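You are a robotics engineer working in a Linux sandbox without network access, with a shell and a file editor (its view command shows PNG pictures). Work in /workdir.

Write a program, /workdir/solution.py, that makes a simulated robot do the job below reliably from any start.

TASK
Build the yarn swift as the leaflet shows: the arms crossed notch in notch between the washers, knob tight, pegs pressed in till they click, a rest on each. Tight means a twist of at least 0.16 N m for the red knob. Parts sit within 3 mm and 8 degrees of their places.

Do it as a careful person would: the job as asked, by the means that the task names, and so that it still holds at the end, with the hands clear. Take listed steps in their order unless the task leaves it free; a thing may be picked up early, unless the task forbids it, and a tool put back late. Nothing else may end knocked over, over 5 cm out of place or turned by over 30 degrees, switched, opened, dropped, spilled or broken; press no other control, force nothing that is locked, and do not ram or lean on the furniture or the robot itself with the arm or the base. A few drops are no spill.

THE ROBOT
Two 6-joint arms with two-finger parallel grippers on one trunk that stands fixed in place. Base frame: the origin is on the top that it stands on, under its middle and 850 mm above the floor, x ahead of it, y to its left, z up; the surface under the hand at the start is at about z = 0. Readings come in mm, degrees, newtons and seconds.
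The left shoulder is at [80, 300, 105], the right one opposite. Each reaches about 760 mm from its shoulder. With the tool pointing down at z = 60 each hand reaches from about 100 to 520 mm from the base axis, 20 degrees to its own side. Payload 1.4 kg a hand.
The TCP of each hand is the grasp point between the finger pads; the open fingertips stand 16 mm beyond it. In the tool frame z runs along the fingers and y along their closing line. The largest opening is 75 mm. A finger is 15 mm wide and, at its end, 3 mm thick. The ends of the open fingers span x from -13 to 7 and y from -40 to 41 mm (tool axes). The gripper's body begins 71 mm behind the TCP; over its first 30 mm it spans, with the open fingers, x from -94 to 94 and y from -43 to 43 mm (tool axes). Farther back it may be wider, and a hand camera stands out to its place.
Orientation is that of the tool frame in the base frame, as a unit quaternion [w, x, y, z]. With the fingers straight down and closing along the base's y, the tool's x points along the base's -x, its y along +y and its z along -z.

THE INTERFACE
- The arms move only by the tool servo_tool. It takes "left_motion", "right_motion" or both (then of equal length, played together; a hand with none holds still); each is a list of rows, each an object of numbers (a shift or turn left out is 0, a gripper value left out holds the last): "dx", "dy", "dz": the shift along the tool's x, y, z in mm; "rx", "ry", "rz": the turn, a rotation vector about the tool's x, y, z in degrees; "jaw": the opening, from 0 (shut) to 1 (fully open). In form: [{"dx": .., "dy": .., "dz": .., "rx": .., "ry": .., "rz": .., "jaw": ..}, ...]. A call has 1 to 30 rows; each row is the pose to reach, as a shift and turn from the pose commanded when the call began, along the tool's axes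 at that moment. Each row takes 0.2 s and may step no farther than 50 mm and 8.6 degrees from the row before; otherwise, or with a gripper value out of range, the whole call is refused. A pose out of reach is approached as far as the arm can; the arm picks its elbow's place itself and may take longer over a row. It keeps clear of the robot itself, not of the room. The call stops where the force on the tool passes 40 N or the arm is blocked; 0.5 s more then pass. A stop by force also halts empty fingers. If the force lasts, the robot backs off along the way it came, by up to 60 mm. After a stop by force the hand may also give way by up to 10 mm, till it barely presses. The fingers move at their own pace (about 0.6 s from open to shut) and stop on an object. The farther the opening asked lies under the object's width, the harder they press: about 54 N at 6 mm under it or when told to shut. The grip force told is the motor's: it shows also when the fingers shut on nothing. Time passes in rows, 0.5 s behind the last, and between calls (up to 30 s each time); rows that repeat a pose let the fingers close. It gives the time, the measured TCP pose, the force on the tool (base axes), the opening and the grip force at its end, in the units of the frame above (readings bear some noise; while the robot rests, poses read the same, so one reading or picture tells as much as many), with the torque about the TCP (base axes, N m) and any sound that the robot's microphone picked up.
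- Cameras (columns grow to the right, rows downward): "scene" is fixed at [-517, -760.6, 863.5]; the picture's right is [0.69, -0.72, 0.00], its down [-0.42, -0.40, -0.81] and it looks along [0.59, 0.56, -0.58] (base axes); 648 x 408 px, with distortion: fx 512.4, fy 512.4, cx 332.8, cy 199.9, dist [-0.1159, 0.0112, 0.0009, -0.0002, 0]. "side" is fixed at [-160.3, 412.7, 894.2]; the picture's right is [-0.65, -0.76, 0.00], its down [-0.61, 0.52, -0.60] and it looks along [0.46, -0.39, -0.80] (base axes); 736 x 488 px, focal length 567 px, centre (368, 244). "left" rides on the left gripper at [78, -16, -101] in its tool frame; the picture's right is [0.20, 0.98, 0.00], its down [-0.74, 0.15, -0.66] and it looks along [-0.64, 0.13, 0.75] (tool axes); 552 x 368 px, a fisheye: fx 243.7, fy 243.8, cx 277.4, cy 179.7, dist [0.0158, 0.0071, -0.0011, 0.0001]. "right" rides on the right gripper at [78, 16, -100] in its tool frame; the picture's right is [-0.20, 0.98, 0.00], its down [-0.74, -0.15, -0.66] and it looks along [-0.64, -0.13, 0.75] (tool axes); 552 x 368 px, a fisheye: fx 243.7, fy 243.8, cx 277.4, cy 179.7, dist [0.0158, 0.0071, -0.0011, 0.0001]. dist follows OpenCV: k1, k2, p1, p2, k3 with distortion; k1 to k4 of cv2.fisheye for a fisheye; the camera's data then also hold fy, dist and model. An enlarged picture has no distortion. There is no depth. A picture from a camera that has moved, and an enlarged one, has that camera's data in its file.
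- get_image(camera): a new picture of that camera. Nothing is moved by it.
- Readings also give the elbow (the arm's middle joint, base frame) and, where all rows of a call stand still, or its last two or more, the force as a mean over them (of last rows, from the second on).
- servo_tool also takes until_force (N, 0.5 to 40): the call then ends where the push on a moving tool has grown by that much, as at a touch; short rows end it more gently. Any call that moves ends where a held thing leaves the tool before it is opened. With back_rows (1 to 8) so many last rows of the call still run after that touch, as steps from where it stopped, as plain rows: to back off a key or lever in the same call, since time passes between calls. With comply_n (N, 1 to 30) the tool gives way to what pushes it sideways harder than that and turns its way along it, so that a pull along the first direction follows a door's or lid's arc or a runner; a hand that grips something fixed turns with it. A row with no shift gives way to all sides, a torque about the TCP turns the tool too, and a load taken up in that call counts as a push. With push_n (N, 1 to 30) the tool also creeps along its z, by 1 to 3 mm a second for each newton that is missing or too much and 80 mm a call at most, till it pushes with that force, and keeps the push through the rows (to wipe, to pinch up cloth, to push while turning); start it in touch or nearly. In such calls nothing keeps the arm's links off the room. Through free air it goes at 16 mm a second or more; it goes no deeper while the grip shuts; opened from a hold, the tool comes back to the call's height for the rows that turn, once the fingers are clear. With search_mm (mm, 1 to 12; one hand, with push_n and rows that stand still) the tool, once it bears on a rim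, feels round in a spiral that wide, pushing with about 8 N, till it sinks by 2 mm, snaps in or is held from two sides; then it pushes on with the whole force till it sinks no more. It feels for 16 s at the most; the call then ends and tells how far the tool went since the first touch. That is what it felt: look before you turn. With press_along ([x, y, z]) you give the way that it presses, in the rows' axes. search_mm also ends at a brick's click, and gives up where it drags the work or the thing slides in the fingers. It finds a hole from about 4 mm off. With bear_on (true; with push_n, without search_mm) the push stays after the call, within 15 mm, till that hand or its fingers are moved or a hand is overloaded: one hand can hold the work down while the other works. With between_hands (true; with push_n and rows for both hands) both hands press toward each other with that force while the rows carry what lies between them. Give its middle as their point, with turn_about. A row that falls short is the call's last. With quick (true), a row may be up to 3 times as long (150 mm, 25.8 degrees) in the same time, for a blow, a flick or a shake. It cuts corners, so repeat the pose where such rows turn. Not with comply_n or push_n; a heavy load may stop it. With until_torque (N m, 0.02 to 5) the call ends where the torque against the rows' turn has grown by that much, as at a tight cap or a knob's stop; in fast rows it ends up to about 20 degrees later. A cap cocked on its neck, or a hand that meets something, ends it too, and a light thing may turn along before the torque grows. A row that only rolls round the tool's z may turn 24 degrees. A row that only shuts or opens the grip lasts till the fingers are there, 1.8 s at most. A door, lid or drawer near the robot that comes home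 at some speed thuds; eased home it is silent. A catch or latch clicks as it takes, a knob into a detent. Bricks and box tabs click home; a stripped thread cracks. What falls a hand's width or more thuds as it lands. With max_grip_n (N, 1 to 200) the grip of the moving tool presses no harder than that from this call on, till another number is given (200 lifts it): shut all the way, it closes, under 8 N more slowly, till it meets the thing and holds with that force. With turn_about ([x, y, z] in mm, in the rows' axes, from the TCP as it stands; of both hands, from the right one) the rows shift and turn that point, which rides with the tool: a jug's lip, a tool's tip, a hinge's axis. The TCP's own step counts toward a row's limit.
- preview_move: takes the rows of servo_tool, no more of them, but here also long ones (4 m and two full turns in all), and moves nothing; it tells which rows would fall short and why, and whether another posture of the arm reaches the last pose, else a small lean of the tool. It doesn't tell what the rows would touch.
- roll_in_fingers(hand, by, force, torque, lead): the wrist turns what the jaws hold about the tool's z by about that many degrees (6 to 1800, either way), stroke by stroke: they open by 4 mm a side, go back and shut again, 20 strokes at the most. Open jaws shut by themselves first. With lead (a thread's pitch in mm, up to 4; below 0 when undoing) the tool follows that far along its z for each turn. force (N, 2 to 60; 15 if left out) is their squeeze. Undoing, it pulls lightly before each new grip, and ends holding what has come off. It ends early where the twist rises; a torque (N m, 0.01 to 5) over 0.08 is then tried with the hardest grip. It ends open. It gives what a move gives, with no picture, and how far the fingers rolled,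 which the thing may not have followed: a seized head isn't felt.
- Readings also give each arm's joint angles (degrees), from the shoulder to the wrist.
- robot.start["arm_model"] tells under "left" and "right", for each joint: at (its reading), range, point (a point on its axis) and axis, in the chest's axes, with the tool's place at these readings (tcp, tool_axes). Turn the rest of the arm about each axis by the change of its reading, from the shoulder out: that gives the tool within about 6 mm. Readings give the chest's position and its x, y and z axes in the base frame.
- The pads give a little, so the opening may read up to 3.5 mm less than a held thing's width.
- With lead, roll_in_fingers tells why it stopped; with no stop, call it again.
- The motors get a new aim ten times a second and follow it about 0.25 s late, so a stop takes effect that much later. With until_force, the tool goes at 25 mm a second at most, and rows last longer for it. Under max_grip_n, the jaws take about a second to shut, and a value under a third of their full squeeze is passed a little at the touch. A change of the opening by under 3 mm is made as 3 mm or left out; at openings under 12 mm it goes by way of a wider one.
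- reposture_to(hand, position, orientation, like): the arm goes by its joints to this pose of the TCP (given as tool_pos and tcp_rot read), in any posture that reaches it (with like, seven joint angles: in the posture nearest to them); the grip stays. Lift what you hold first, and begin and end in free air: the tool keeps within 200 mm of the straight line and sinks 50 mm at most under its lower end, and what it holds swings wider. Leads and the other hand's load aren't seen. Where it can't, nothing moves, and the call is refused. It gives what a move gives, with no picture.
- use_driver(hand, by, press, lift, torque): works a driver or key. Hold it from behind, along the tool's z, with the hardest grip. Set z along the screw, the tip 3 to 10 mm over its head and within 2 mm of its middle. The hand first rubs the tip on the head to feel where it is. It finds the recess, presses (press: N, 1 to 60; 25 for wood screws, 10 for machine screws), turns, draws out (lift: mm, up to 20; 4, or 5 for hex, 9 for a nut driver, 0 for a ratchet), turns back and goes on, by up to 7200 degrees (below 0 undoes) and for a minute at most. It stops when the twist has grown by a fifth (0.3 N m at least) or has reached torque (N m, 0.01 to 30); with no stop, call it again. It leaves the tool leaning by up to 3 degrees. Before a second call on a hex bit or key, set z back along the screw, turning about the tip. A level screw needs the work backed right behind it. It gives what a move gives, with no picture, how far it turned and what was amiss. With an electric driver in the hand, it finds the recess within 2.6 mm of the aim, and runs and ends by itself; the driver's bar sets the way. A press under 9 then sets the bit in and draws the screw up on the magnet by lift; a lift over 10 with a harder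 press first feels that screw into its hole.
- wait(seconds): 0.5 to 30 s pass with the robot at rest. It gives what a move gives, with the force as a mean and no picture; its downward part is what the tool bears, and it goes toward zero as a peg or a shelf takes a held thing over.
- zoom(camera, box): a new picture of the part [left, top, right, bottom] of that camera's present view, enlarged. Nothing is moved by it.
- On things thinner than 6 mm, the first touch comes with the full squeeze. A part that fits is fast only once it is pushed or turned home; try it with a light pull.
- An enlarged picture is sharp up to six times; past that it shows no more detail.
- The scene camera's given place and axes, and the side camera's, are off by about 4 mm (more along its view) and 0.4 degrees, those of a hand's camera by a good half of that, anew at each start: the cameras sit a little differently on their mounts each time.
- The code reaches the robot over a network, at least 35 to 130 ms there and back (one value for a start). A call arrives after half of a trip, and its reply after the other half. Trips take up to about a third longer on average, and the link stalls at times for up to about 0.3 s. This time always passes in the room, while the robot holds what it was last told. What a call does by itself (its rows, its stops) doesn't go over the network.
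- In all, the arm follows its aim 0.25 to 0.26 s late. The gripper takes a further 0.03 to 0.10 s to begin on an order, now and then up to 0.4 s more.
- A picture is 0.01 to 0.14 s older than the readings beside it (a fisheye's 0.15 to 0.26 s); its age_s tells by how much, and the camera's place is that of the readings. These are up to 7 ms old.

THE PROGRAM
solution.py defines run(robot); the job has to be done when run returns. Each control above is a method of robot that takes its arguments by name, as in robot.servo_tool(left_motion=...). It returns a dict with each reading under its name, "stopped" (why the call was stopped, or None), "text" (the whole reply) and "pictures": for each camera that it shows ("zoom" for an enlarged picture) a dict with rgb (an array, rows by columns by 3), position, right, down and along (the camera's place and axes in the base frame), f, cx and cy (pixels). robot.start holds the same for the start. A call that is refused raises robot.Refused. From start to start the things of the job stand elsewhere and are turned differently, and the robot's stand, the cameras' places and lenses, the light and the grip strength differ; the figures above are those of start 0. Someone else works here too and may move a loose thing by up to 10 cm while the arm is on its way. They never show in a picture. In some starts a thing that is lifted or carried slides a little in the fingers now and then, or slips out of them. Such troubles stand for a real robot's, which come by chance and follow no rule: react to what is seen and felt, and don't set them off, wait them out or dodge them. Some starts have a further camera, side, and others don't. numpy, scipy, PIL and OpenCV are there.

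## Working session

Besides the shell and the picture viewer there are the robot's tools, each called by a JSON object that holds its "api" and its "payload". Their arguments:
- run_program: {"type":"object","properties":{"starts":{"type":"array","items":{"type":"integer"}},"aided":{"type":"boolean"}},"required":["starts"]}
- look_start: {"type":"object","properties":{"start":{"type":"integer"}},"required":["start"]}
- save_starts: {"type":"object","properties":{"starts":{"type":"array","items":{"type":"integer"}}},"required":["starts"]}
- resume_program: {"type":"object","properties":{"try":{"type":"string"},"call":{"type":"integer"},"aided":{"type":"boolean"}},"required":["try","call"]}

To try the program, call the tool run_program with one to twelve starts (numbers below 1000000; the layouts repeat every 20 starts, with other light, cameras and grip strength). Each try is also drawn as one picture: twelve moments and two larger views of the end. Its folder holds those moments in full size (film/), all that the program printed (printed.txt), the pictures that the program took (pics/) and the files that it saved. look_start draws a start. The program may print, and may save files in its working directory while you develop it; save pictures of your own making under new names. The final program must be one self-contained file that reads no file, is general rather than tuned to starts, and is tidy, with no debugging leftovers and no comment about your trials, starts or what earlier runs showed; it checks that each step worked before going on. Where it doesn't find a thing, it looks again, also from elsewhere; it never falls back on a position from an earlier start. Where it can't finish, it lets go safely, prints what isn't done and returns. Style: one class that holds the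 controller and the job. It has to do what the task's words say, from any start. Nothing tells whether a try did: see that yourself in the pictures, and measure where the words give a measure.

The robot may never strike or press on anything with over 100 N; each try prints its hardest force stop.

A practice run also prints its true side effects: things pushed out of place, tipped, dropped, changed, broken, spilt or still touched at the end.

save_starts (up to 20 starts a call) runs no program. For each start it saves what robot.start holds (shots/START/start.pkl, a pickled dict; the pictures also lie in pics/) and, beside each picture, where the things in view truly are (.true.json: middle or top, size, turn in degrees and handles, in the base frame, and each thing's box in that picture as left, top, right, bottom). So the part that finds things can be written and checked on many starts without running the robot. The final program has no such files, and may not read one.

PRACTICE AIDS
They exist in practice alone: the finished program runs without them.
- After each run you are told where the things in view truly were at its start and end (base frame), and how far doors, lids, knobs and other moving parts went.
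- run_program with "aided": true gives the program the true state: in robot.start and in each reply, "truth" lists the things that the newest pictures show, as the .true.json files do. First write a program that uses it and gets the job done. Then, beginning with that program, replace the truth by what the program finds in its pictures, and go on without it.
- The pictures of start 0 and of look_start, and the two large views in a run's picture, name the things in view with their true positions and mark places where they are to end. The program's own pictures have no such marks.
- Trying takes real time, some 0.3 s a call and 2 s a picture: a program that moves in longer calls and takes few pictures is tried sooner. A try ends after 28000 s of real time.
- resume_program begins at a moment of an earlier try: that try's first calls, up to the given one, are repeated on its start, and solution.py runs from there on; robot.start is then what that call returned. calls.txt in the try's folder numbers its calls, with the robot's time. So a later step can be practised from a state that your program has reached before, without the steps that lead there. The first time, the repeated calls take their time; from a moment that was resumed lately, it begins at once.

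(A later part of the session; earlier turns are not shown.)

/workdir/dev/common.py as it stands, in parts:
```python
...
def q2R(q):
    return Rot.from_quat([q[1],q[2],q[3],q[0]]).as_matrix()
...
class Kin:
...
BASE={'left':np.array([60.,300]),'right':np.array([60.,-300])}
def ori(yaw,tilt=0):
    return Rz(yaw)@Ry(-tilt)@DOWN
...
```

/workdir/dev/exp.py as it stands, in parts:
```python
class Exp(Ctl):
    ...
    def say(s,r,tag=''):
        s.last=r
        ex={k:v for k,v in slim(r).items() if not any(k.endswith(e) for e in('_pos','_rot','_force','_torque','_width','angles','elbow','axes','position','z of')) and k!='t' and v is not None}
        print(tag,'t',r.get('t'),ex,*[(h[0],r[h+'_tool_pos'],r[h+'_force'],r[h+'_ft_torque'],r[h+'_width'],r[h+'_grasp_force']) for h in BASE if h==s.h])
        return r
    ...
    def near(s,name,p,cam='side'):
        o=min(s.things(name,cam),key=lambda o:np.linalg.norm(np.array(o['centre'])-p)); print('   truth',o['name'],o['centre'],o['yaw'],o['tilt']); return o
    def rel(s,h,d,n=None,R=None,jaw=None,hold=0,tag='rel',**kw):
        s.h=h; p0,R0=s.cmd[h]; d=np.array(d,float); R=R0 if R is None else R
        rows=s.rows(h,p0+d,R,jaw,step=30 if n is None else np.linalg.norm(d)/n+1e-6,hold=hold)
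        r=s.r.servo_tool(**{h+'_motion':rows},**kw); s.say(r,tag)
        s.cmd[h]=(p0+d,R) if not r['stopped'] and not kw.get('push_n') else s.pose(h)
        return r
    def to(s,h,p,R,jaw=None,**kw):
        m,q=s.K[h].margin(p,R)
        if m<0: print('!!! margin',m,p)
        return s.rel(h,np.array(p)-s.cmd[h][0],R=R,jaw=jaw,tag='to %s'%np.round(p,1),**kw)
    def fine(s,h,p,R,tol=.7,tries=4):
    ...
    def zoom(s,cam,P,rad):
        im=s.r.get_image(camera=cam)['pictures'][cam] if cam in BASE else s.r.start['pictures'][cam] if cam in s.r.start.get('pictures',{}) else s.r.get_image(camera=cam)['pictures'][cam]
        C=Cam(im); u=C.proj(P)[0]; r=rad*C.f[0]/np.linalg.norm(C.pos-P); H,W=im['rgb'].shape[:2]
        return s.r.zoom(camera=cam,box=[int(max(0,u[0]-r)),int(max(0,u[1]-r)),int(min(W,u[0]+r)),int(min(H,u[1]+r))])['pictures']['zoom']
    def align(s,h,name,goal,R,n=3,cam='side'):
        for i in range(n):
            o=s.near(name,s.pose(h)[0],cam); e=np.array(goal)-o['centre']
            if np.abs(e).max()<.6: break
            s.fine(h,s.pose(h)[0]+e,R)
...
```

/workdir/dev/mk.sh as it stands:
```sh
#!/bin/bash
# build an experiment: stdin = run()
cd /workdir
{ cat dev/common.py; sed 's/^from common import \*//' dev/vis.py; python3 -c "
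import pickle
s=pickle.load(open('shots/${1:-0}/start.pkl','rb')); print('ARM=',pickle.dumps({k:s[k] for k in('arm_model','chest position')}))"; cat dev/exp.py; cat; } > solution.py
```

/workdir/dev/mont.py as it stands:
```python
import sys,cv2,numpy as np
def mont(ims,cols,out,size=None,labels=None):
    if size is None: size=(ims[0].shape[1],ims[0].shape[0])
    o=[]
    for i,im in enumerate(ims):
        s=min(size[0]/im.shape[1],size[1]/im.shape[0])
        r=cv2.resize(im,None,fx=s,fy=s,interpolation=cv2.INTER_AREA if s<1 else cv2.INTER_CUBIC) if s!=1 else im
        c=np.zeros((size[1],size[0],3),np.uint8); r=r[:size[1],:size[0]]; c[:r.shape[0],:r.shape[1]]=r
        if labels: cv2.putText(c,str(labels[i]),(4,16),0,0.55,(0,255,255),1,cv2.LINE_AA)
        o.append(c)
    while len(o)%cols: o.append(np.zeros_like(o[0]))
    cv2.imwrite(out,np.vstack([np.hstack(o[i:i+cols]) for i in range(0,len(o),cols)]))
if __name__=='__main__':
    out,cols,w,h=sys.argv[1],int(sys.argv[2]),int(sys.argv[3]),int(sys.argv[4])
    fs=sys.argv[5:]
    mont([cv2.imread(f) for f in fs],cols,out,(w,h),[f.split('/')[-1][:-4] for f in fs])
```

```bash
cd /workdir; d=$(ls -d runs/*|tail -1); sed -e "s/'left_mean force': \[[^]]*\], //" $d/printed.txt | cut -c1-230
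```

```text
to [300 200 160] t 275.0 {} ('l', [304.0, 198.2, 172.3], [2.5, -1.6, 1.8], [-0.07, -0.09, 0.07], 49.0, 0.1)
to [ 380 -280  165] t 276.0 {} ('r', [374.7, -280.5, 168.4], [1.8, -1.1, 4.3], [0.08, 0.0, 0.05], 75.0, 0.0)
to [ 280 -100  165] t 278.1 {} ('r', [276.3, -104.6, 164.6], [-2.1, 0.2, -1.3], [-0.03, 0.03, 0.06], 75.0, 0.0)
to [284 -35 150] t 279.3 {} ('r', [284.3, -35.8, 148.9], [-3.2, -3.4, -3.7], [-0.01, -0.03, -0.04], 53.0, 0.0)
to [289.5 -26.  135. ] t 280.3 {} ('r', [291.9, -26.7, 134.1], [-4.5, -4.7, -4.2], [0.0, 0.0, -0.01], 53.0, 0.1)
   fine [ 0.1 -0.5  0.7] [ 0.4 -0.1  0.2]
roll t 285.4 {} ('r', [289.9, -26.6, 113.5], [4.2, 4.9, 2.4], [-0.07, -0.01, 0.01], 45.0, 0.1)
    j [56.9, 18.0, 0.0, 86.2, 76.0, 89.8, -92.4]
jaw t 287.6 {'right_mean force': [3.63, 4.5, 1.99]} ('r', [288.8, -25.7, 113.2], [2.7, 4.4, 2.2], [-0.11, 0.01, -0.04], 28.8, 15.0)
roll t 290.3 {} ('r', [287.1, -25.8, 112.9], [3.5, 2.5, 1.8], [0.02, 0.01, 0.06], 28.8, 14.9)
    j [43.3, 18.3, 0.0, 86.1, 75.2, 90.0, 85.2]
   truth red knob [285.0, -20.0, 105.0] 75.0 0
jaw t 291.4 {'right_mean force': [3.09, 2.83, 1.33]} ('r', [287.7, -25.1, 112.8], [2.4, 2.5, 1.1], [-0.07, -0.04, 0.05], 45.0, 0.0)
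roll t 294.0 {} ('r', [286.6, -30.2, 114.8], [3.5, 3.6, 2.8], [-0.03, -0.04, -0.05], 45.0, 0.1)
    j [57.0, 18.0, 0.0, 86.0, 76.6, 89.8, -88.2]
jaw t 296.0 {'right_mean force': [3.81, 4.26, 1.55]} ('r', [288.7, -25.6, 113.6], [4.5, 3.1, 1.5], [-0.05, 0.07, -0.08], 28.8, 10.3)
roll t 298.6 {} ('r', [287.7, -26.1, 112.9], [3.2, 3.0, 1.3], [0.08, -0.04, 0.05], 28.5, 16.1)
    j [43.2, 18.4, 0.0, 85.9, 75.3, 90.1, 84.9]
   truth red knob [285.0, -20.0, 105.0] -119.0 0
jaw t 299.8 {'right_mean force': [3.94, 3.63, 2.19]} ('r', [288.3, -24.7, 112.4], [4.5, 3.5, 2.6], [-0.06, 0.01, 0.02], 45.6, 0.0)
roll t 302.4 {} ('r', [286.8, -30.1, 113.1], [4.1, 4.1, 2.1], [-0.04, 0.03, 0.0], 45.6, 0.0)
    j [57.0, 17.9, 0.0, 86.5, 76.1, 89.9, -88.3]
jaw t 304.2 {'right_mean force': [3.36, 4.21, 1.44]} ('r', [288.7, -25.5, 111.6], [2.9, 3.7, 1.7], [-0.11, 0.06, -0.02], 29.4, 9.7)
roll t 306.8 {} ('r', [287.6, -26.2, 111.3], [3.5, 1.9, 1.2], [0.09, -0.05, 0.03], 29.4, 10.8)
    j [43.2, 18.6, 0.0, 85.9, 75.3, 89.9, 84.9]
   truth red knob [285.0, -20.0, 104.0] 40.0 0
jaw t 307.9 {'right_mean force': [3.85, 3.83, 1.82]} ('r', [288.4, -25.0, 111.3], [3.9, 4.4, 1.1], [-0.1, 0.01, 0.07], 45.3, 0.0)
roll t 310.5 {} ('r', [286.9, -30.1, 112.7], [3.0, 3.7, 1.6], [-0.06, -0.03, -0.02], 45.3, 0.0)
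    j [57.0, 17.8, 0.0, 86.7, 75.9, 89.7, -88.4]
jaw t 312.7 {'right_mean force': [3.14, 3.66, 1.4]} ('r', [289.6, -25.8, 111.2], [3.4, 3.3, 1.3], [0.06, -0.03, -0.04], 28.2, 13.8)
roll t 315.3 {} ('r', [286.8, -25.2, 109.5], [3.7, 2.3, 1.0], [0.09, -0.07, 0.07], 28.2, 13.0)
    j [43.4, 18.8, 0.0, 86.1, 75.1, 90.1, 85.1]
   truth red knob [285.0, -20.0, 103.0] -156.0 0
jaw t 316.4 {'right_mean force': [4.11, 4.21, 1.64]} ('r', [287.9, -24.1, 109.5], [4.0, 4.3, 2.0], [-0.12, 0.01, 0.03], 45.0, 0.1)
roll t 319.1 {} ('r', [287.3, -30.9, 113.1], [3.6, 3.8, 1.7], [-0.02, -0.06, -0.03], 45.0, 0.0)
    j [56.9, 17.7, 0.0, 86.7, 76.0, 89.9, -88.4]
jaw t 320.9 {'right_mean force': [3.44, 4.13, 1.92]} ('r', [289.2, -25.9, 111.6], [3.0, 4.7, 0.9], [-0.01, 0.01, -0.07], 29.1, 11.5)
roll t 323.5 {} ('r', [287.0, -25.8, 111.0], [4.0, 3.1, 1.8], [0.07, 0.0, 0.06], 29.1, 11.4)
    j [43.3, 18.5, 0.0, 86.2, 75.0, 90.0, 85.1]
   truth red knob [285.0, -20.0, 103.0] 9.0 0
jaw t 324.6 {'right_mean force': [4.04, 3.75, 1.86]} ('r', [288.2, -24.8, 110.7], [3.2, 4.2, 1.3], [-0.1, 0.01, 0.05], 45.3, 0.1)
roll t 327.2 {} ('r', [286.3, -29.1, 111.4], [4.0, 3.5, 2.5], [-0.09, -0.01, 0.01], 45.3, 0.1)
    j [57.2, 18.0, 0.0, 86.7, 75.8, 89.7, -88.2]
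jaw t 329.2 {'right_mean force': [3.37, 3.99, 1.72]} ('r', [287.9, -24.9, 110.1], [3.1, 3.8, 1.4], [-0.01, 0.1, -0.07], 29.1, 15.0)
roll t 331.8 {} ('r', [288.0, -26.6, 109.5], [4.4, 1.1, 1.1], [0.06, -0.04, 0.02], 29.1, 15.0)
    j [43.2, 18.9, 0.0, 86.0, 75.2, 90.2, 84.8]
   truth red knob [285.0, -20.0, 102.0] 170.0 0
jaw t 332.9 {'right_mean force': [3.54, 3.56, 1.41]} ('r', [288.3, -25.0, 109.9], [1.5, 2.2, 0.2], [-0.06, -0.02, 0.02], 45.0, 0.1)
roll t 335.7 {} ('r', [288.3, -28.0, 110.3], [3.5, 4.7, 1.1], [-0.09, 0.02, -0.06], 45.0, 0.0)
    j [57.0, 17.9, 0.0, 87.1, 75.4, 89.8, -91.0]
jaw t 337.7 {'right_mean force': [3.14, 3.61, 1.12]} ('r', [289.2, -25.7, 109.9], [2.8, 3.9, 0.6], [-0.08, 0.03, -0.01], 28.2, 14.8)
roll t 340.3 {} ('r', [287.3, -25.7, 109.4], [4.3, 2.2, 2.1], [0.02, -0.09, 0.07], 28.5, 16.1)
    j [43.3, 18.7, 0.0, 86.3, 74.9, 90.1, 85.0]
   truth red knob [285.0, -20.0, 101.0] -28.0 0
jaw t 341.4 {'right_mean force': [3.74, 3.8, 2.07]} ('r', [287.9, -24.4, 109.1], [4.0, 3.0, 2.6], [-0.1, 0.01, 0.04], 45.3, 0.1)
roll t 344.0 {} ('r', [287.2, -30.0, 111.7], [3.3, 3.3, 2.6], [-0.1, 0.0, -0.02], 45.3, 0.1)
    j [57.0, 17.9, 0.0, 86.8, 75.7, 89.8, -88.2]
jaw t 346.1 {'right_mean force': [3.28, 4.29, 1.9]} ('r', [289.2, -25.8, 110.2], [4.0, 4.8, 1.5], [-0.01, 0.03, -0.08], 29.4, 10.0)
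roll t 348.6 {} ('r', [287.3, -25.6, 109.7], [4.1, 2.7, 2.3], [0.06, -0.03, 0.05], 29.4, 10.5)
    j [43.1, 18.6, 0.0, 86.4, 74.7, 89.7, 84.6]
   truth red knob [285.0, -20.0, 100.0] 135.0 0
jaw t 350.2 {'right_mean force': [-0.71, 0.06, -0.17]} ('r', [287.4, -25.4, 109.3], [-0.4, -0.6, -0.5], [0.0, -0.02, -0.02], 45.6, 0.0)
roll t 353.2 {} ('r', [288.9, -25.4, 109.4], [2.9, 3.7, 1.9], [-0.08, 0.0, -0.04], 45.6, 0.2)
    j [57.1, 17.7, 0.0, 87.5, 74.9, 89.7, -93.6]
jaw t 355.2 {'right_mean force': [3.04, 3.7, 1.5]} ('r', [288.7, -25.4, 109.4], [3.2, 3.4, 0.8], [0.03, 0.07, 0.02], 28.5, 13.9)
roll t 357.8 {} ('r', [287.4, -26.0, 108.6], [4.3, 3.0, 1.5], [-0.04, -0.04, 0.1], 28.5, 15.1)
    j [43.3, 18.3, 0.0, 86.9, 74.2, 90.1, 85.0]
   truth red knob [285.0, -20.0, 100.0] -63.0 0
jaw t 359.0 {'right_mean force': [4.39, 4.02, 1.75]} ('r', [287.7, -25.2, 108.4], [3.7, 5.1, 1.6], [-0.1, -0.01, 0.05], 45.3, 0.0)
roll t 361.7 {} ('r', [288.3, -28.2, 110.9], [3.3, 4.5, 2.3], [-0.08, 0.03, -0.04], 45.3, 0.0)
    j [57.0, 17.9, 0.0, 87.0, 75.5, 89.8, -91.1]
jaw t 363.7 {'right_mean force': [2.9, 3.21, 0.77]} ('r', [289.5, -25.8, 109.1], [2.4, 2.2, 0.4], [-0.11, 0.1, -0.02], 29.1, 14.2)
roll t 366.3 {} ('r', [287.1, -25.7, 108.2], [4.1, 2.8, 1.8], [0.02, -0.01, 0.07], 29.1, 14.8)
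    j [43.3, 18.6, 0.0, 86.7, 74.6, 90.0, 85.1]
   truth red knob [285.0, -20.0, 99.0] 100.0 0
jaw t 367.8 {'right_mean force': [3.62, 3.55, 1.45]} ('r', [287.8, -24.6, 108.3], [4.3, 3.8, 1.3], [-0.09, 0.01, 0.07], 45.0, 0.0)
roll t 370.4 {} ('r', [286.8, -29.5, 110.2], [3.1, 3.9, 1.3], [-0.07, 0.02, -0.03], 45.0, 0.1)
    j [57.1, 18.0, 0.0, 87.1, 75.5, 89.8, -88.3]
jaw t 372.3 {'right_mean force': [3.44, 4.21, 1.44]} ('r', [288.3, -25.4, 108.7], [3.0, 3.9, 2.6], [-0.07, 0.02, -0.05], 29.1, 10.6)
roll t 374.9 {} ('r', [285.3, -24.1, 108.1], [3.6, 4.1, 0.8], [-0.14, -0.02, 0.15], 29.8, 13.7)
    j [43.6, 18.4, 0.0, 87.0, 74.1, 89.7, 84.4]
   truth red knob [285.0, -20.0, 98.0] -75.0 0
jaw t 376.0 {'right_mean force': [2.7, 3.09, 1.18]} ('r', [286.4, -22.8, 107.9], [2.5, 2.9, -0.7], [-0.01, -0.04, 0.06], 45.3, 0.0)
roll t 378.6 {} ('r', [284.9, -29.6, 107.6], [2.9, 3.1, 1.5], [-0.03, 0.04, 0.01], 45.3, 0.0)
    j [57.2, 17.9, 0.0, 87.7, 75.0, 89.5, -88.2]
jaw t 380.6 {'right_mean force': [2.82, 3.72, 1.05]} ('r', [287.8, -24.9, 106.9], [3.1, 3.3, 1.2], [-0.01, 0.04, -0.03], 29.4, 11.5)
roll t 384.4 {'stopped': 'stopped in row 8 (right hand): the held thing left the tool; the commanded pose is now the measured one', 'stopped in row 8 (right hand)': 'the held thing left the tool; the commanded pose is now the meas
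    j [45.8, 26.9, 0.0, 73.9, 74.1, 90.6, 33.9]
   truth red knob [285.0, -20.0, 98.0] -78.0 0
   truth swift base [285.0, -20.0, 50.0] 0.0 0
   truth pale swift arm [285.0, -20.0, 68.0] -10.0 0
```

```bash
cd /workdir; grep -e '370.4 s' -e '378.6 s' runs/014_start0/calls.txt
dev/mk.sh <<'EOF'
def run(robot):
    c=Exp(robot); h='right'; c.h=h
    def roll(a,jaw,dz=0,hold=0,**kw):
        n=int(np.ceil(abs(a)/22)); r=robot.servo_tool(right_motion=[dict(rz=a*i/n,jaw=jaw,dz=dz*i/n) for i in list(range(1,n+1))+[n]*hold],**kw); c.last=r
        R=q2R(r['right_tcp_rot']); o=[o for o in robot.get_image(camera=h)['truth']]
        print('roll %d yaw %.1f'%(a,np.degrees(np.arctan2(-R[1,0],-R[0,0]))),r['right_tool_pos'],r['right_force'],r['right_ft_torque'],r['right_width'],r['right_grasp_force'],r['stopped'],[v for k,v in r.items() if 'sound' in k or 'hear' in k],[(x['name'][:5],x['yaw']) for x in o if 'knob' in x['name'] or 'base' in x['name'] or 'pale' in x['name']]); return r
    def jaw(j,**kw): r=robot.servo_tool(right_motion=[dict(jaw=j)],**kw); c.say(r,'jaw')
    jaw(0,max_grip_n=200)
    roll(100,0)
    for i in range(6): roll(15,0)
    jaw(.6); roll(-150,.6); jaw(0)
    for i in range(25): roll(4,0)
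    print(c.last['text'])
EOF
```

```text
266 370.4 s servo_tool
271 378.6 s servo_tool
```

{"api": "resume_program", "payload": {"try": "runs/014_start0", "call": 266, "aided": true}}

```text
start 0: the program ran to its end; ended at 406 s after 69 calls; force stops 0; side effects: sw knob is still touched; picture: runs/015_start0/film.png
truly, at the start (base frame, mm): swift base middle [285.0, -20.0, 50.0], turned 0.0 degrees; dark swift arm middle [320.0, 285.0, 17.0], turned -90.0 degrees; nylon washer middle [251.0, 373.0, 13.0], turned -90.0 degrees; yarn rest middle [265.0, -226.0, 16.0], turned -90.0 degrees; yarn rest middle [265.0, -290.0, 16.0], turned -90.0 degrees; pale swift arm middle [395.0, 285.0, 17.0], turned -90.0 degrees; nylon washer middle [254.0, 288.0, 13.0], turned -18.0 degrees; yarn rest middle [265.0, -354.0, 16.0], turned -90.0 degrees; yarn rest middle [258.0, -409.0, 16.0], turned -15.0 degrees; swift peg middle [345.0, -226.0, 67.0], turned -90.0 degrees; swift peg middle [345.0, -290.0, 67.0], turned -90.0 degrees; swift peg middle [345.0, -354.0, 67.0], turned -90.0 degrees; swift peg middle [345.0, -418.0, 67.0], turned -90.0 degrees; red knob middle [235.0, 195.0, 20.0], turned -90.0 degrees; peg board middle [305.0, -322.0, 14.0], turned -90.0 degrees; arm board middle [305.0, 285.0, 4.0], turned -90.0 degrees
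truly, at the end (base frame, mm): swift base middle [276.0, -21.0, 50.0], turned -90.0 degrees; dark swift arm middle [277.0, -21.0, 68.0], turned -175.0 degrees; nylon washer middle [277.0, -21.0, 82.0], turned -161.0 degrees; yarn rest middle [265.0, -226.0, 16.0], turned -90.0 degrees; yarn rest middle [265.0, -290.0, 16.0], turned -90.0 degrees; pale swift arm middle [276.0, -21.0, 68.0], turned -85.0 degrees; yarn rest middle [265.0, -354.0, 16.0], turned -90.0 degrees; yarn rest middle [258.0, -409.0, 16.0], turned -15.0 degrees; swift peg middle [345.0, -226.0, 67.0], turned -90.0 degrees; swift peg middle [345.0, -290.0, 67.0], turned -90.0 degrees; swift peg middle [345.0, -354.0, 67.0], turned -90.0 degrees; swift peg middle [345.0, -418.0, 67.0], turned -90.0 degrees; red knob middle [276.0, -21.0, 98.0], turned -179.0 degrees; arm board middle [305.0, 285.0, 4.0], turned -90.0 degrees; yarn swift leaflet middle [600.0, 208.0, 133.0], turned -90.0 degrees; peg board middle [305.0, -322.0, 14.0], turned -90.0 degrees
truly, parts that move: label printer power switch turns from -7 (shut) to 7 (open) degrees: -7 at the start, -7 to -7 on the way, -7 at the end; label printer print button slides from 0 (shut) to 2 (open) mm: -0 at the start, -0 to -0 on the way, -0 at the end; parcel scale tare button slides from 0 (shut) to 2 (open) mm: -0 at the start, -0 to -0 on the way, -0 at the end
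, 108.6] [-2.0, -2.7, 0.3] [-0.19, 0.14, 0.54] 27.6 54.4 None [] [('swift', -48.0), ('pale ', -49.0), ('red k', -137.0)]
roll 4 yaw 56.1 [282.1, -30.4, 108.8] [-4.7, -6.2, -0.7] [-0.07, 0.07, 0.48] 27.6 53.6 None [] [('swift', -52.0), ('pale ', -53.0), ('red k', -142.0)]
roll 4 yaw 52.6 [282.0, -30.2, 108.9] [-2.4, -4.4, 0.0] [-0.08, 0.09, 0.5] 27.6 54.3 None [] [('swift', -56.0), ('pale ', -56.0), ('red k', -145.0)]
roll 4 yaw 48.4 [282.0, -30.2, 108.9] [-2.8, -4.0, -0.2] [-0.1, 0.15, 0.48] 27.6 53.8 None [] [('swift', -60.0), ('pale ', -59.0), ('red k', -149.0)]
roll 4 yaw 44.8 [281.7, -29.7, 108.8] [-1.9, -3.9, -0.5] [-0.01, 0.14, 0.5] 27.6 54.6 None [] [('swift', -63.0), ('pale ', -62.0), ('red k', -153.0)]
roll 4 yaw 41.0 [281.8, -29.4, 108.8] [1.7, 1.1, 0.2] [-0.04, 0.08, 0.52] 27.6 54.0 None [] [('swift', -67.0), ('pale ', -65.0), ('red k', -156.0)]
roll 4 yaw 36.5 [282.3, -29.3, 108.7] [0.8, -0.4, 0.1] [-0.06, 0.09, 0.54] 27.6 54.0 None [] [('swift', -71.0), ('pale ', -69.0), ('red k', -160.0)]
roll 4 yaw 32.6 [282.6, -28.7, 108.7] [1.0, 1.0, -0.1] [-0.05, 0.06, 0.54] 27.6 53.8 None [] [('swift', -75.0), ('pale ', -73.0), ('red k', -164.0)]
roll 4 yaw 29.1 [282.9, -27.9, 108.6] [1.6, 3.3, 0.0] [0.07, 0.01, 0.59] 27.6 54.4 None [] [('swift', -79.0), ('pale ', -75.0), ('red k', -168.0)]
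roll 4 yaw 25.2 [283.1, -26.4, 108.7] [2.8, 3.3, 0.4] [0.06, -0.07, 0.6] 27.6 54.1 None [] [('swift', -82.0), ('pale ', -78.0), ('red k', -172.0)]
roll 4 yaw 21.1 [283.6, -26.5, 108.7] [4.9, 5.0, 2.6] [-0.12, 0.05, 0.63] 27.6 54.0 None [] [('swift', -86.0), ('pale ', -81.0), ('red k', -176.0)]
roll 4 yaw 17.0 [283.2, -26.7, 108.7] [5.7, 4.4, 2.9] [-0.05, 0.09, 0.61] 27.6 53.8 None [] [('swift', -90.0), ('pale ', -85.0), ('red k', -179.0)]
t: 406.1
left_tool_pos: [299.8, 201.5, 170.0]
left_tcp_rot: [0.167, 0.251, 0.953, -0.037]
left_force: [0.2, -0.4, 0.2]
left_ft_torque: [0.01, -0.05, 0.02]
left_width: 49.0
left_grasp_force: 0.1
left_joint angles: [22.5, -10.5, 0.0, 103.6, 67.2, 88.4, -6.7]
left_elbow: [34.0, 311.0, 364.9]
right_tool_pos: [283.2, -26.7, 108.7]
right_tcp_rot: [-0.01, -0.148, 0.989, -0.004]
right_force: [5.7, 4.4, 2.9]
right_ft_torque: [-0.05, 0.09, 0.61]
right_width: 27.6
right_grasp_force: 53.8
right_joint angles: [47.0, 27.8, 0.0, 73.8, 79.6, 89.6, 29.9]
right_elbow: [158.0, -194.9, 339.1]
right joints allow a turn about the tool's z of: [80.0, -160.0]
chest position: [0.0, -0.2, 105.1]
chest axes: [[1.0, 0.0, 0.0], [0.0, 1.0, 0.0], [0.0, 0.0, 1.0]]
```

```bash
cd /workdir; d=$(ls -d runs/*|tail -1); sed -e "s/'left_mean force': \[[^]]*\], //" $d/printed.txt | cut -c1-230 | head -18
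```

```text
jaw t 371.5 {'right_mean force': [3.96, 4.28, 2.1]} ('r', [289.0, -25.7, 109.8], [3.9, 4.2, 2.5], [-0.07, 0.12, -0.05], 28.8, 54.1)
roll 100 yaw 58.4 [288.9, -27.4, 111.2] [-5.0, -5.7, 1.0] [-0.1, -0.13, 0.07] 28.5 54.2 None [] [('swift', 0.0), ('pale ', -10.0), ('red k', 1.0)]
roll 15 yaw 41.1 [288.6, -27.1, 111.1] [-0.8, -1.6, 0.9] [-0.15, -0.09, 0.07] 28.5 54.0 None [] [('swift', 0.0), ('pale ', -10.0), ('red k', -15.0)]
roll 15 yaw 26.1 [288.5, -26.6, 111.0] [2.2, 2.6, 2.1] [-0.1, -0.22, 0.09] 28.5 53.7 None [] [('swift', 0.0), ('pale ', -10.0), ('red k', -30.0)]
roll 15 yaw 11.0 [288.2, -26.5, 110.8] [3.8, 4.8, 4.2] [-0.38, -0.09, 0.06] 28.5 54.3 None [] [('swift', 0.0), ('pale ', -10.0), ('red k', -45.0)]
roll 15 yaw -4.1 [287.8, -26.5, 110.4] [4.6, 5.6, 3.6] [-0.53, 0.02, 0.08] 28.5 53.7 None [] [('swift', 0.0), ('pale ', -10.0), ('red k', -60.0)]
roll 15 yaw -18.6 [287.5, -26.2, 109.9] [5.7, 5.5, 4.6] [-0.62, 0.08, 0.2] 28.5 54.4 None [] [('swift', 0.0), ('pale ', -10.0), ('red k', -74.0)]
roll 15 yaw -33.1 [289.1, -27.8, 109.3] [5.9, 3.7, 4.6] [-0.56, 0.35, 0.34] 28.5 53.7 None [] [('swift', -3.0), ('pale ', -13.0), ('red k', -89.0)]
jaw t 379.8 {'right_mean force': [4.62, 3.72, 2.6]} ('r', [288.8, -24.6, 108.7], [4.1, 5.2, 1.7], [-0.12, -0.01, 0.05], 44.6, 0.0)
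roll -150 yaw 105.4 [284.7, -28.1, 106.2] [4.9, 5.9, 1.9] [-0.11, 0.01, -0.04] 44.6 0.0 None [] [('swift', -3.0), ('pale ', -13.0), ('red k', -90.0)]
jaw t 382.9 {'right_mean force': [3.12, 4.33, 1.55]} ('r', [290.0, -25.6, 107.6], [3.2, 4.9, 1.8], [-0.03, -0.02, -0.03], 27.9, 53.4)
roll 4 yaw 110.8 [290.0, -25.9, 107.7] [2.1, -0.9, -0.7] [-0.02, 0.19, 0.34] 27.9 54.2 None [] [('swift', -3.0), ('pale ', -13.0), ('red k', -90.0)]
roll 4 yaw 107.1 [290.0, -28.0, 107.7] [-0.9, -5.8, 0.4] [-0.14, 0.33, 0.26] 27.6 54.0 None [] [('swift', -6.0), ('pale ', -16.0), ('red k', -94.0)]
roll 4 yaw 102.9 [288.1, -30.4, 108.0] [-1.9, -7.2, -0.5] [0.02, 0.22, 0.29] 27.9 53.9 None [] [('swift', -10.0), ('pale ', -19.0), ('red k', -98.0)]
roll 4 yaw 99.7 [287.4, -31.3, 107.8] [-2.7, -8.3, -0.2] [-0.02, 0.11, 0.39] 27.9 53.6 None [] [('swift', -11.0), ('pale ', -20.0), ('red k', -100.0)]
roll 4 yaw 95.8 [286.4, -31.9, 108.1] [-3.4, -8.1, 0.3] [-0.07, 0.04, 0.41] 27.9 53.7 None [] [('swift', -14.0), ('pale ', -23.0), ('red k', -104.0)]
roll 4 yaw 91.5 [284.7, -31.7, 108.1] [-3.3, -6.8, 0.5] [-0.06, 0.08, 0.46] 27.9 54.3 None [] [('swift', -18.0), ('pale ', -25.0), ('red k', -107.0)]
roll 4 yaw 88.2 [284.3, -31.5, 108.2] [-5.2, -7.4, 0.1] [-0.11, 0.04, 0.48] 27.9 53.8 None [] [('swift', -21.0), ('pale ', -28.0), ('red k', -110.0)]
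```

```bash
cd /workdir; sed -n 266,286p runs/015_start0/calls.txt
python3 - <<'EOF'
import sys; sys.path.insert(0,'dev')
from common import *
s=pickle.load(open('shots/0/start.pkl','rb'))
for h in BASE:
    K=Kin(s,h); print(h); print(np.round((K.pt-K.p0)@K.R0,1)); print(np.round(K.ax@K.R0,2)); print(K.rng)
EOF
dev/mk.sh <<'EOF'
def run(robot):
    c=Exp(robot); h='right'; c.h=h
    p,R=c.cmd[h]; c.rel(h,[0,0,25],R=ori(0,0)); c.to(h,[283,-35,145],ori(40,10)); c.to(h,[270,-150,170],ori(20,20))
    R=ori(14,20); c.to(h,[320,-232,160],R,jaw=.5)
    o=c.near('peg',[345,-226,67],h); c.zoom(h,[345,-226,67],70)
    c.fine(h,[345+2,-226-5,100],R,tol=1); c.zoom(h,[345,-226,67],70); c.zoom('scene',[345,-226,100],100); c.zoom('side',[345,-226,100],120)
    c.rel(h,[0,0,0],jaw=0,max_grip_n=200); c.near('swift peg',[345,-226,67],h)
    for i in range(5): c.rel(h,[0,0,5],hold=2); c.near('swift peg',[345,-226,67],h)
    c.rel(h,[0,0,60]); o=c.near('swift peg',[345,-226,150],h); c.zoom(h,np.array(o['centre'])-[0,0,44],15); c.zoom('scene',np.array(o['centre']),60)
    a=c.near('dark',[285,-20,68],'side'); y=np.radians(a['yaw']); H=np.array([285+112*np.cos(y),-20+112*np.sin(y),77])
    R=ori(38,20); c.to(h,[H[0],H[1]-4,175],R)
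    c.align(h,'swift peg',H+[0,0,49.5+6],R,cam=h,n=3); c.zoom(h,H,15);robot.get_image(camera=h)
    for i in range(12):
        r=c.rel(h,[0,0,-3.],n=2,hold=2); c.near('swift peg',H+[0,0,50],h); c.near('dark',H,h); c.near('base',H,'side')
    c.zoom(h,H,25); c.zoom('scene',[285,-60,60],120)
EOF
```

```text
266 370.4 s servo_tool
267 371.5 s servo_tool
268 373.1 s servo_tool
269 373.2 s get_image
270 374.0 s servo_tool
271 374.1 s get_image
272 374.9 s servo_tool
273 375.1 s get_image
274 375.9 s servo_tool
275 376.0 s get_image
276 376.8 s servo_tool
277 376.9 s get_image
278 377.7 s servo_tool
279 377.8 s get_image
280 378.7 s servo_tool
281 378.8 s get_image
282 379.8 s servo_tool
283 381.8 s servo_tool
284 381.9 s get_image
285 382.9 s servo_tool
286 383.7 s servo_tool
left
[[ 3.375e+02  6.800e+00  5.450e+01]
 [ 3.176e+02  6.200e+00  1.360e+01]
 [ 2.079e+02  2.400e+00 -2.266e+02]
 [-4.390e+01 -8.000e-01 -2.403e+02]
 [-8.350e+01 -5.000e-01 -1.664e+02]
 [-4.400e+01  1.000e-01 -1.310e+02]]
[[-0.    0.01  1.  ]
 [-0.01  1.   -0.01]
 [-0.01  1.   -0.01]
 [-0.01  1.   -0.01]
 [-1.   -0.01  0.  ]
 [-0.   -0.   -1.  ]]
[[-148.  173.]
 [ -88.  118.]
 [   2.  175.]
 [ -88.   88.]
 [   2.  178.]
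 [-118.  118.]]
right
[[ 337.2   -7.4   64.5]
 [ 317.6   -6.6   23.4]
 [ 207.1   -2.2 -216.3]
 [ -43.9    1.  -240.2]
 [ -83.5    0.5 -166.2]
 [ -43.9    0.  -130.9]]
[[ 0.01  0.01 -1.  ]
 [ 0.01  1.    0.01]
 [ 0.01  1.    0.01]
 [ 0.01  1.    0.01]
 [ 1.   -0.01 -0.  ]
 [ 0.   -0.    1.  ]]
[[-148.  173.]
 [ -88.  118.]
 [   2.  175.]
 [ -88.   88.]
 [   2.  178.]
 [-118.  118.]]
```

{"api": "resume_program", "payload": {"try": "runs/015_start0", "call": 282, "aided": true}}

```text
start 0: the program ran to its end; ended at 458 s after 104 calls; force stops 0; side effects: sw peg0 is still touched; picture: runs/016_start0/film.png
truly, at the start (base frame, mm): swift base middle [285.0, -20.0, 50.0], turned 0.0 degrees; dark swift arm middle [320.0, 285.0, 17.0], turned -90.0 degrees; nylon washer middle [251.0, 373.0, 13.0], turned -90.0 degrees; yarn rest middle [265.0, -226.0, 16.0], turned -90.0 degrees; yarn rest middle [265.0, -290.0, 16.0], turned -90.0 degrees; pale swift arm middle [395.0, 285.0, 17.0], turned -90.0 degrees; nylon washer middle [254.0, 288.0, 13.0], turned -18.0 degrees; yarn rest middle [265.0, -354.0, 16.0], turned -90.0 degrees; yarn rest middle [258.0, -409.0, 16.0], turned -15.0 degrees; swift peg middle [345.0, -226.0, 67.0], turned -90.0 degrees; swift peg middle [345.0, -290.0, 67.0], turned -90.0 degrees; swift peg middle [345.0, -354.0, 67.0], turned -90.0 degrees; swift peg middle [345.0, -418.0, 67.0], turned -90.0 degrees; red knob middle [235.0, 195.0, 20.0], turned -90.0 degrees; peg board middle [305.0, -322.0, 14.0], turned -90.0 degrees; arm board middle [305.0, 285.0, 4.0], turned -90.0 degrees
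truly, at the end (base frame, mm): swift base middle [287.0, -22.0, 50.0], turned -3.0 degrees; dark swift arm middle [287.0, -22.0, 69.0], turned -98.0 degrees; nylon washer middle [287.0, -22.0, 82.0], turned -85.0 degrees; yarn rest middle [265.0, -226.0, 16.0], turned -90.0 degrees; yarn rest middle [265.0, -290.0, 16.0], turned -90.0 degrees; pale swift arm middle [287.0, -22.0, 68.0], turned -8.0 degrees; nylon washer middle [287.0, -22.0, 55.0], turned -15.0 degrees; yarn rest middle [265.0, -354.0, 16.0], turned -90.0 degrees; yarn rest middle [258.0, -409.0, 16.0], turned -15.0 degrees; swift peg middle [269.0, -131.0, 119.0], turned -64.0 degrees; swift peg middle [345.0, -290.0, 67.0], turned -90.0 degrees; swift peg middle [345.0, -354.0, 67.0], turned -90.0 degrees; swift peg middle [345.0, -418.0, 67.0], turned -90.0 degrees; red knob middle [287.0, -22.0, 98.0], turned -90.0 degrees; arm board middle [305.0, 285.0, 4.0], turned -90.0 degrees; peg board middle [305.0, -322.0, 14.0], turned -90.0 degrees
truly, parts that move: label printer power switch turns from -7 (shut) to 7 (open) degrees: -7 at the start, -7 to -7 on the way, -7 at the end; parcel scale tare button slides from 0 (shut) to 2 (open) mm: -0 at the start, -0 to -0 on the way, -0 at the end
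 [3.6, 1.2, 5.8], [0.01, 0.12, -0.01], 12.7, 53.5)
   truth swift peg [261.0, -130.0, 121.0] -65.0 0
   truth dark swift arm [287.0, -22.0, 69.0] -102.0 3
   truth swift base [287.0, -22.0, 50.0] -3.0 0
rel t 446.2 {'left_mean force': [-0.04, -0.39, 0.25], 'right_mean force': [1.82, 1.62, 6.44]} ('r', [265.2, -135.0, 155.2], [2.3, 0.9, 6.5], [-0.07, 0.14, -0.01], 12.7, 54.0)
   truth swift peg [261.0, -130.0, 121.0] -65.0 0
   truth dark swift arm [287.0, -22.0, 69.0] -102.0 3
   truth swift base [287.0, -22.0, 50.0] -3.0 0
rel t 447.9 {'left_mean force': [0.17, -0.4, -0.15], 'right_mean force': [1.26, 1.17, 8.56]} ('r', [265.3, -135.2, 154.6], [1.3, 1.5, 8.5], [-0.12, 0.14, -0.03], 12.7, 53.9)
   truth swift peg [261.0, -131.0, 120.0] -65.0 1
   truth dark swift arm [287.0, -22.0, 69.0] -102.0 4
   truth swift base [287.0, -22.0, 50.0] -3.0 0
rel t 449.7 {'left_mean force': [-0.07, -0.39, 0.25], 'right_mean force': [0.91, 0.99, 9.16]} ('r', [265.8, -135.5, 154.3], [0.1, 1.5, 8.6], [-0.12, 0.16, -0.03], 12.7, 53.6)
   truth swift peg [262.0, -131.0, 120.0] -65.0 1
   truth dark swift arm [287.0, -22.0, 69.0] -102.0 4
   truth swift base [287.0, -22.0, 50.0] -3.0 0
rel t 451.4 {'left_mean force': [0.02, -0.36, -0.28], 'right_mean force': [0.94, 0.45, 10.35]} ('r', [265.9, -135.7, 153.8], [1.5, 0.0, 10.3], [-0.14, 0.13, 0.01], 12.7, 54.2)
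   truth swift peg [263.0, -131.0, 120.0] -65.0 1
   truth dark swift arm [287.0, -22.0, 69.0] -101.0 4
   truth swift base [287.0, -22.0, 50.0] -3.0 0
rel t 453.2 {'left_mean force': [-0.07, -0.47, 0.22], 'right_mean force': [0.14, 0.24, 12.51]} ('r', [266.8, -136.4, 153.4], [0.6, -1.1, 12.8], [-0.16, 0.18, -0.02], 12.7, 54.1)
   truth swift peg [264.0, -132.0, 119.0] -65.0 2
   truth dark swift arm [287.0, -22.0, 69.0] -100.0 4
   truth swift base [287.0, -22.0, 50.0] -3.0 0
rel t 454.9 {'left_mean force': [0.19, 0.05, 0.45], 'right_mean force': [-0.21, -0.76, 12.7]} ('r', [267.9, -136.1, 153.2], [-0.2, -1.4, 11.9], [-0.19, 0.12, 0.03], 12.7, 53.9)
   truth swift peg [265.0, -132.0, 119.0] -65.0 3
   truth dark swift arm [287.0, -22.0, 69.0] -99.0 4
   truth swift base [287.0, -22.0, 50.0] -3.0 0
rel t 456.7 {'left_mean force': [0.41, -0.47, -0.06], 'right_mean force': [-0.21, -0.63, 13.32]} ('r', [272.2, -134.5, 152.7], [0.5, -1.0, 13.1], [-0.15, 0.16, -0.05], 12.7, 54.4)
   truth swift peg [269.0, -131.0, 119.0] -64.0 2
   truth dark swift arm [287.0, -22.0, 69.0] -98.0 4
   truth swift base [287.0, -22.0, 50.0] -3.0 0
```

```bash
cd /workdir; d=$(ls -d runs/*|tail -1); sed -e "s/'left_mean force': \[[^]]*\], //" $d/printed.txt | cut -c1-200 | head -60;  python3 dev/mont.py /tmp/m.png 3 552 450 $(ls $d/pics/*zoom.png)
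```

```text
rel t 381.4 {} ('r', [288.9, -24.7, 137.5], [-4.4, -5.6, -3.6], [-0.02, -0.07, -0.02], 44.6, 0.0)
to [283 -35 145] t 383.2 {} ('r', [279.2, -34.2, 145.6], [4.5, 4.8, 3.3], [0.01, 0.06, -0.05], 44.6, 0.1)
to [ 270 -150  170] t 384.6 {} ('r', [264.0, -145.7, 174.4], [1.6, 0.9, 4.1], [0.05, 0.09, 0.05], 44.6, 0.0)
to [ 320 -232  160] t 386.0 {} ('r', [314.4, -232.4, 165.9], [-0.2, 0.9, 2.4], [-0.04, 0.07, -0.06], 37.5, 0.0)
   truth swift peg [345.0, -226.0, 67.0] -90.0 0
to [ 347. -231.  120.] t 387.4 {} ('r', [337.1, -231.9, 125.9], [0.5, 2.3, 2.3], [-0.06, 0.12, -0.06], 37.5, 0.1)
   fine [-3.8  0.4 -0.8] [ 1.1 -0.  -0.3]
   fine [ 1.8 -0.1  1.2] [ 0.4 -0.1 -0.3]
   fine [-1.4 -0.2 -2. ] [ 0.2  0.2 -0.1]
   fine [0.6 1.  1.2] [ 0.2 -0.2  0. ]
rel t 401.2 {'right_mean force': [0.38, 0.26, 3.26]} ('r', [347.8, -229.4, 100.5], [0.5, 0.4, 4.3], [-0.05, 0.1, -0.07], 12.7, 53.7)
   truth swift peg [345.0, -227.0, 67.0] -90.0 1
rel t 402.6 {'right_mean force': [-1.42, 0.08, 1.1]} ('r', [347.8, -229.5, 100.6], [-1.3, -0.7, -0.8], [0.0, -0.03, -0.04], 12.7, 53.8)
   truth swift peg [345.0, -227.0, 67.0] -90.0 1
rel t 403.9 {'right_mean force': [-3.63, -0.28, -2.97]} ('r', [347.5, -229.6, 100.8], [-3.8, -0.4, -2.3], [0.03, -0.14, -0.05], 12.7, 54.5)
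   truth swift peg [345.0, -227.0, 67.0] -90.0 1
rel t 405.2 {'right_mean force': [-3.18, -0.29, -3.18]} ('r', [347.4, -229.5, 104.5], [-3.9, 0.5, -3.6], [0.0, -0.11, -0.03], 12.7, 53.7)
   truth swift peg [345.0, -227.0, 70.0] -90.0 1
rel t 406.5 {'right_mean force': [-3.54, -0.36, -3.55]} ('r', [347.5, -230.1, 109.9], [-3.6, 0.0, -4.0], [0.03, -0.09, -0.02], 12.7, 53.7)
   truth swift peg [345.0, -227.0, 76.0] -89.0 1
rel t 407.8 {'right_mean force': [-3.3, 0.22, -3.1]} ('r', [344.9, -230.7, 113.5], [-2.4, 0.0, -2.9], [0.03, -0.06, -0.01], 12.7, 54.1)
   truth swift peg [342.0, -228.0, 79.0] -89.0 1
rel t 408.9 {} ('r', [353.3, -229.0, 178.9], [-4.2, -1.3, -2.9], [0.01, -0.05, -0.01], 12.7, 53.6)
   truth swift peg [347.0, -227.0, 144.0] -89.0 1
   truth dark swift arm [287.0, -21.0, 68.0] -102.0 0
to [ 261.7 -133.6  175. ] t 411.2 {} ('r', [261.8, -133.4, 175.9], [2.9, 1.9, 2.5], [0.0, -0.02, 0.07], 12.7, 54.8)
   truth swift peg [257.0, -127.0, 141.0] -66.0 2
   fine [-4.1  0.5  1.8] [ 1.2  0.3 -0.2]
   fine [-0.  -0.9 -0.9] [ 0.1  0.  -0.1]
   fine [1.2 0.2 0. ] [ 0.1 -0.2  0. ]
   fine [-1.1 -1.2 -0.9] [ 0.2 -0.1 -0. ]
   truth swift peg [261.0, -132.0, 132.0] -66.0 0
   fine [-3.2 -1.6  1.6] [ 1.3 -0.1 -0.6]
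   fine [-0.5  0.6 -1.1] [ 0.2  0.3 -0. ]
   fine [0.8 0.1 0.4] [0.  0.  0.2]
   fine [-0.3  1.2  0.4] [0.  0.  0.2]
   truth swift peg [262.0, -129.0, 132.0] -66.0 0
rel t 437.4 {'right_mean force': [3.01, 2.04, 3.02]} ('r', [266.3, -133.0, 165.4], [3.0, 1.7, 2.8], [-0.06, 0.09, -0.01], 12.7, 54.2)
   truth swift peg [262.0, -129.0, 131.0] -66.0 0
   truth dark swift arm [287.0, -21.0, 68.0] -102.0 0
   truth swift base [287.0, -22.0, 50.0] -3.0 0
rel t 439.2 {'right_mean force': [2.77, 2.85, 2.74]} ('r', [265.9, -133.8, 161.9], [3.7, 2.4, 2.9], [-0.02, 0.02, -0.01], 12.7, 53.6)
   truth swift peg [261.0, -129.0, 127.0] -66.0 0
   truth dark swift arm [287.0, -21.0, 68.0] -102.0 0
   truth swift base [287.0, -22.0, 50.0] -3.0 0
rel t 440.9 {'right_mean force': [2.97, 2.53, 3.41]} ('r', [265.8, -133.9, 159.3], [2.7, 2.9, 3.2], [-0.03, 0.07, -0.05], 12.7, 54.2)
   truth swift peg [261.0, -130.0, 124.0] -66.0 1
   truth dark swift arm [287.0, -22.0, 68.0] -103.0 1
   truth swift base [287.0, -22.0, 50.0] -3.0 0
rel t 442.7 {'right_mean force': [2.62, 2.41, 3.64]} ('r', [266.0, -134.8, 156.9], [2.8, 2.8, 3.9], [-0.03, 0.07, -0.02], 12.7, 53.6)
   truth swift peg [261.0, -130.0, 122.0] -65.0 0
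   truth dark swift arm [287.0, -22.0, 69.0] -102.0 3
   truth swift base [287.0, -22.0, 50.0] -3.0 0
rel t 444.4 {'right_mean force': [2.75, 1.98, 5.18]} ('r', [265.2, -134.1, 155.8], [3.6, 1.2, 5.8], [0.01, 0.12, -0.01], 12.7, 53.5)
   truth swift peg [261.0, -130.0, 121.0] -65.0 0
   truth dark swift arm [287.0, -22.0, 69.0] -102.0 3
   truth swift base [287.0, -22.0, 50.0] -3.0 0
rel t 446.2 {'right_mean force': [1.82, 1.62, 6.44]} ('r', [265.2, -135.0, 155.2], [2.3, 0.9, 6.5], [-0.07, 0.14, -0.01], 12.7, 54.0)
   truth swift peg [261.0, -130.0, 121.0] -65.0 0
   truth dark swift arm [287.0, -22.0, 69.0] -102.0 3
```

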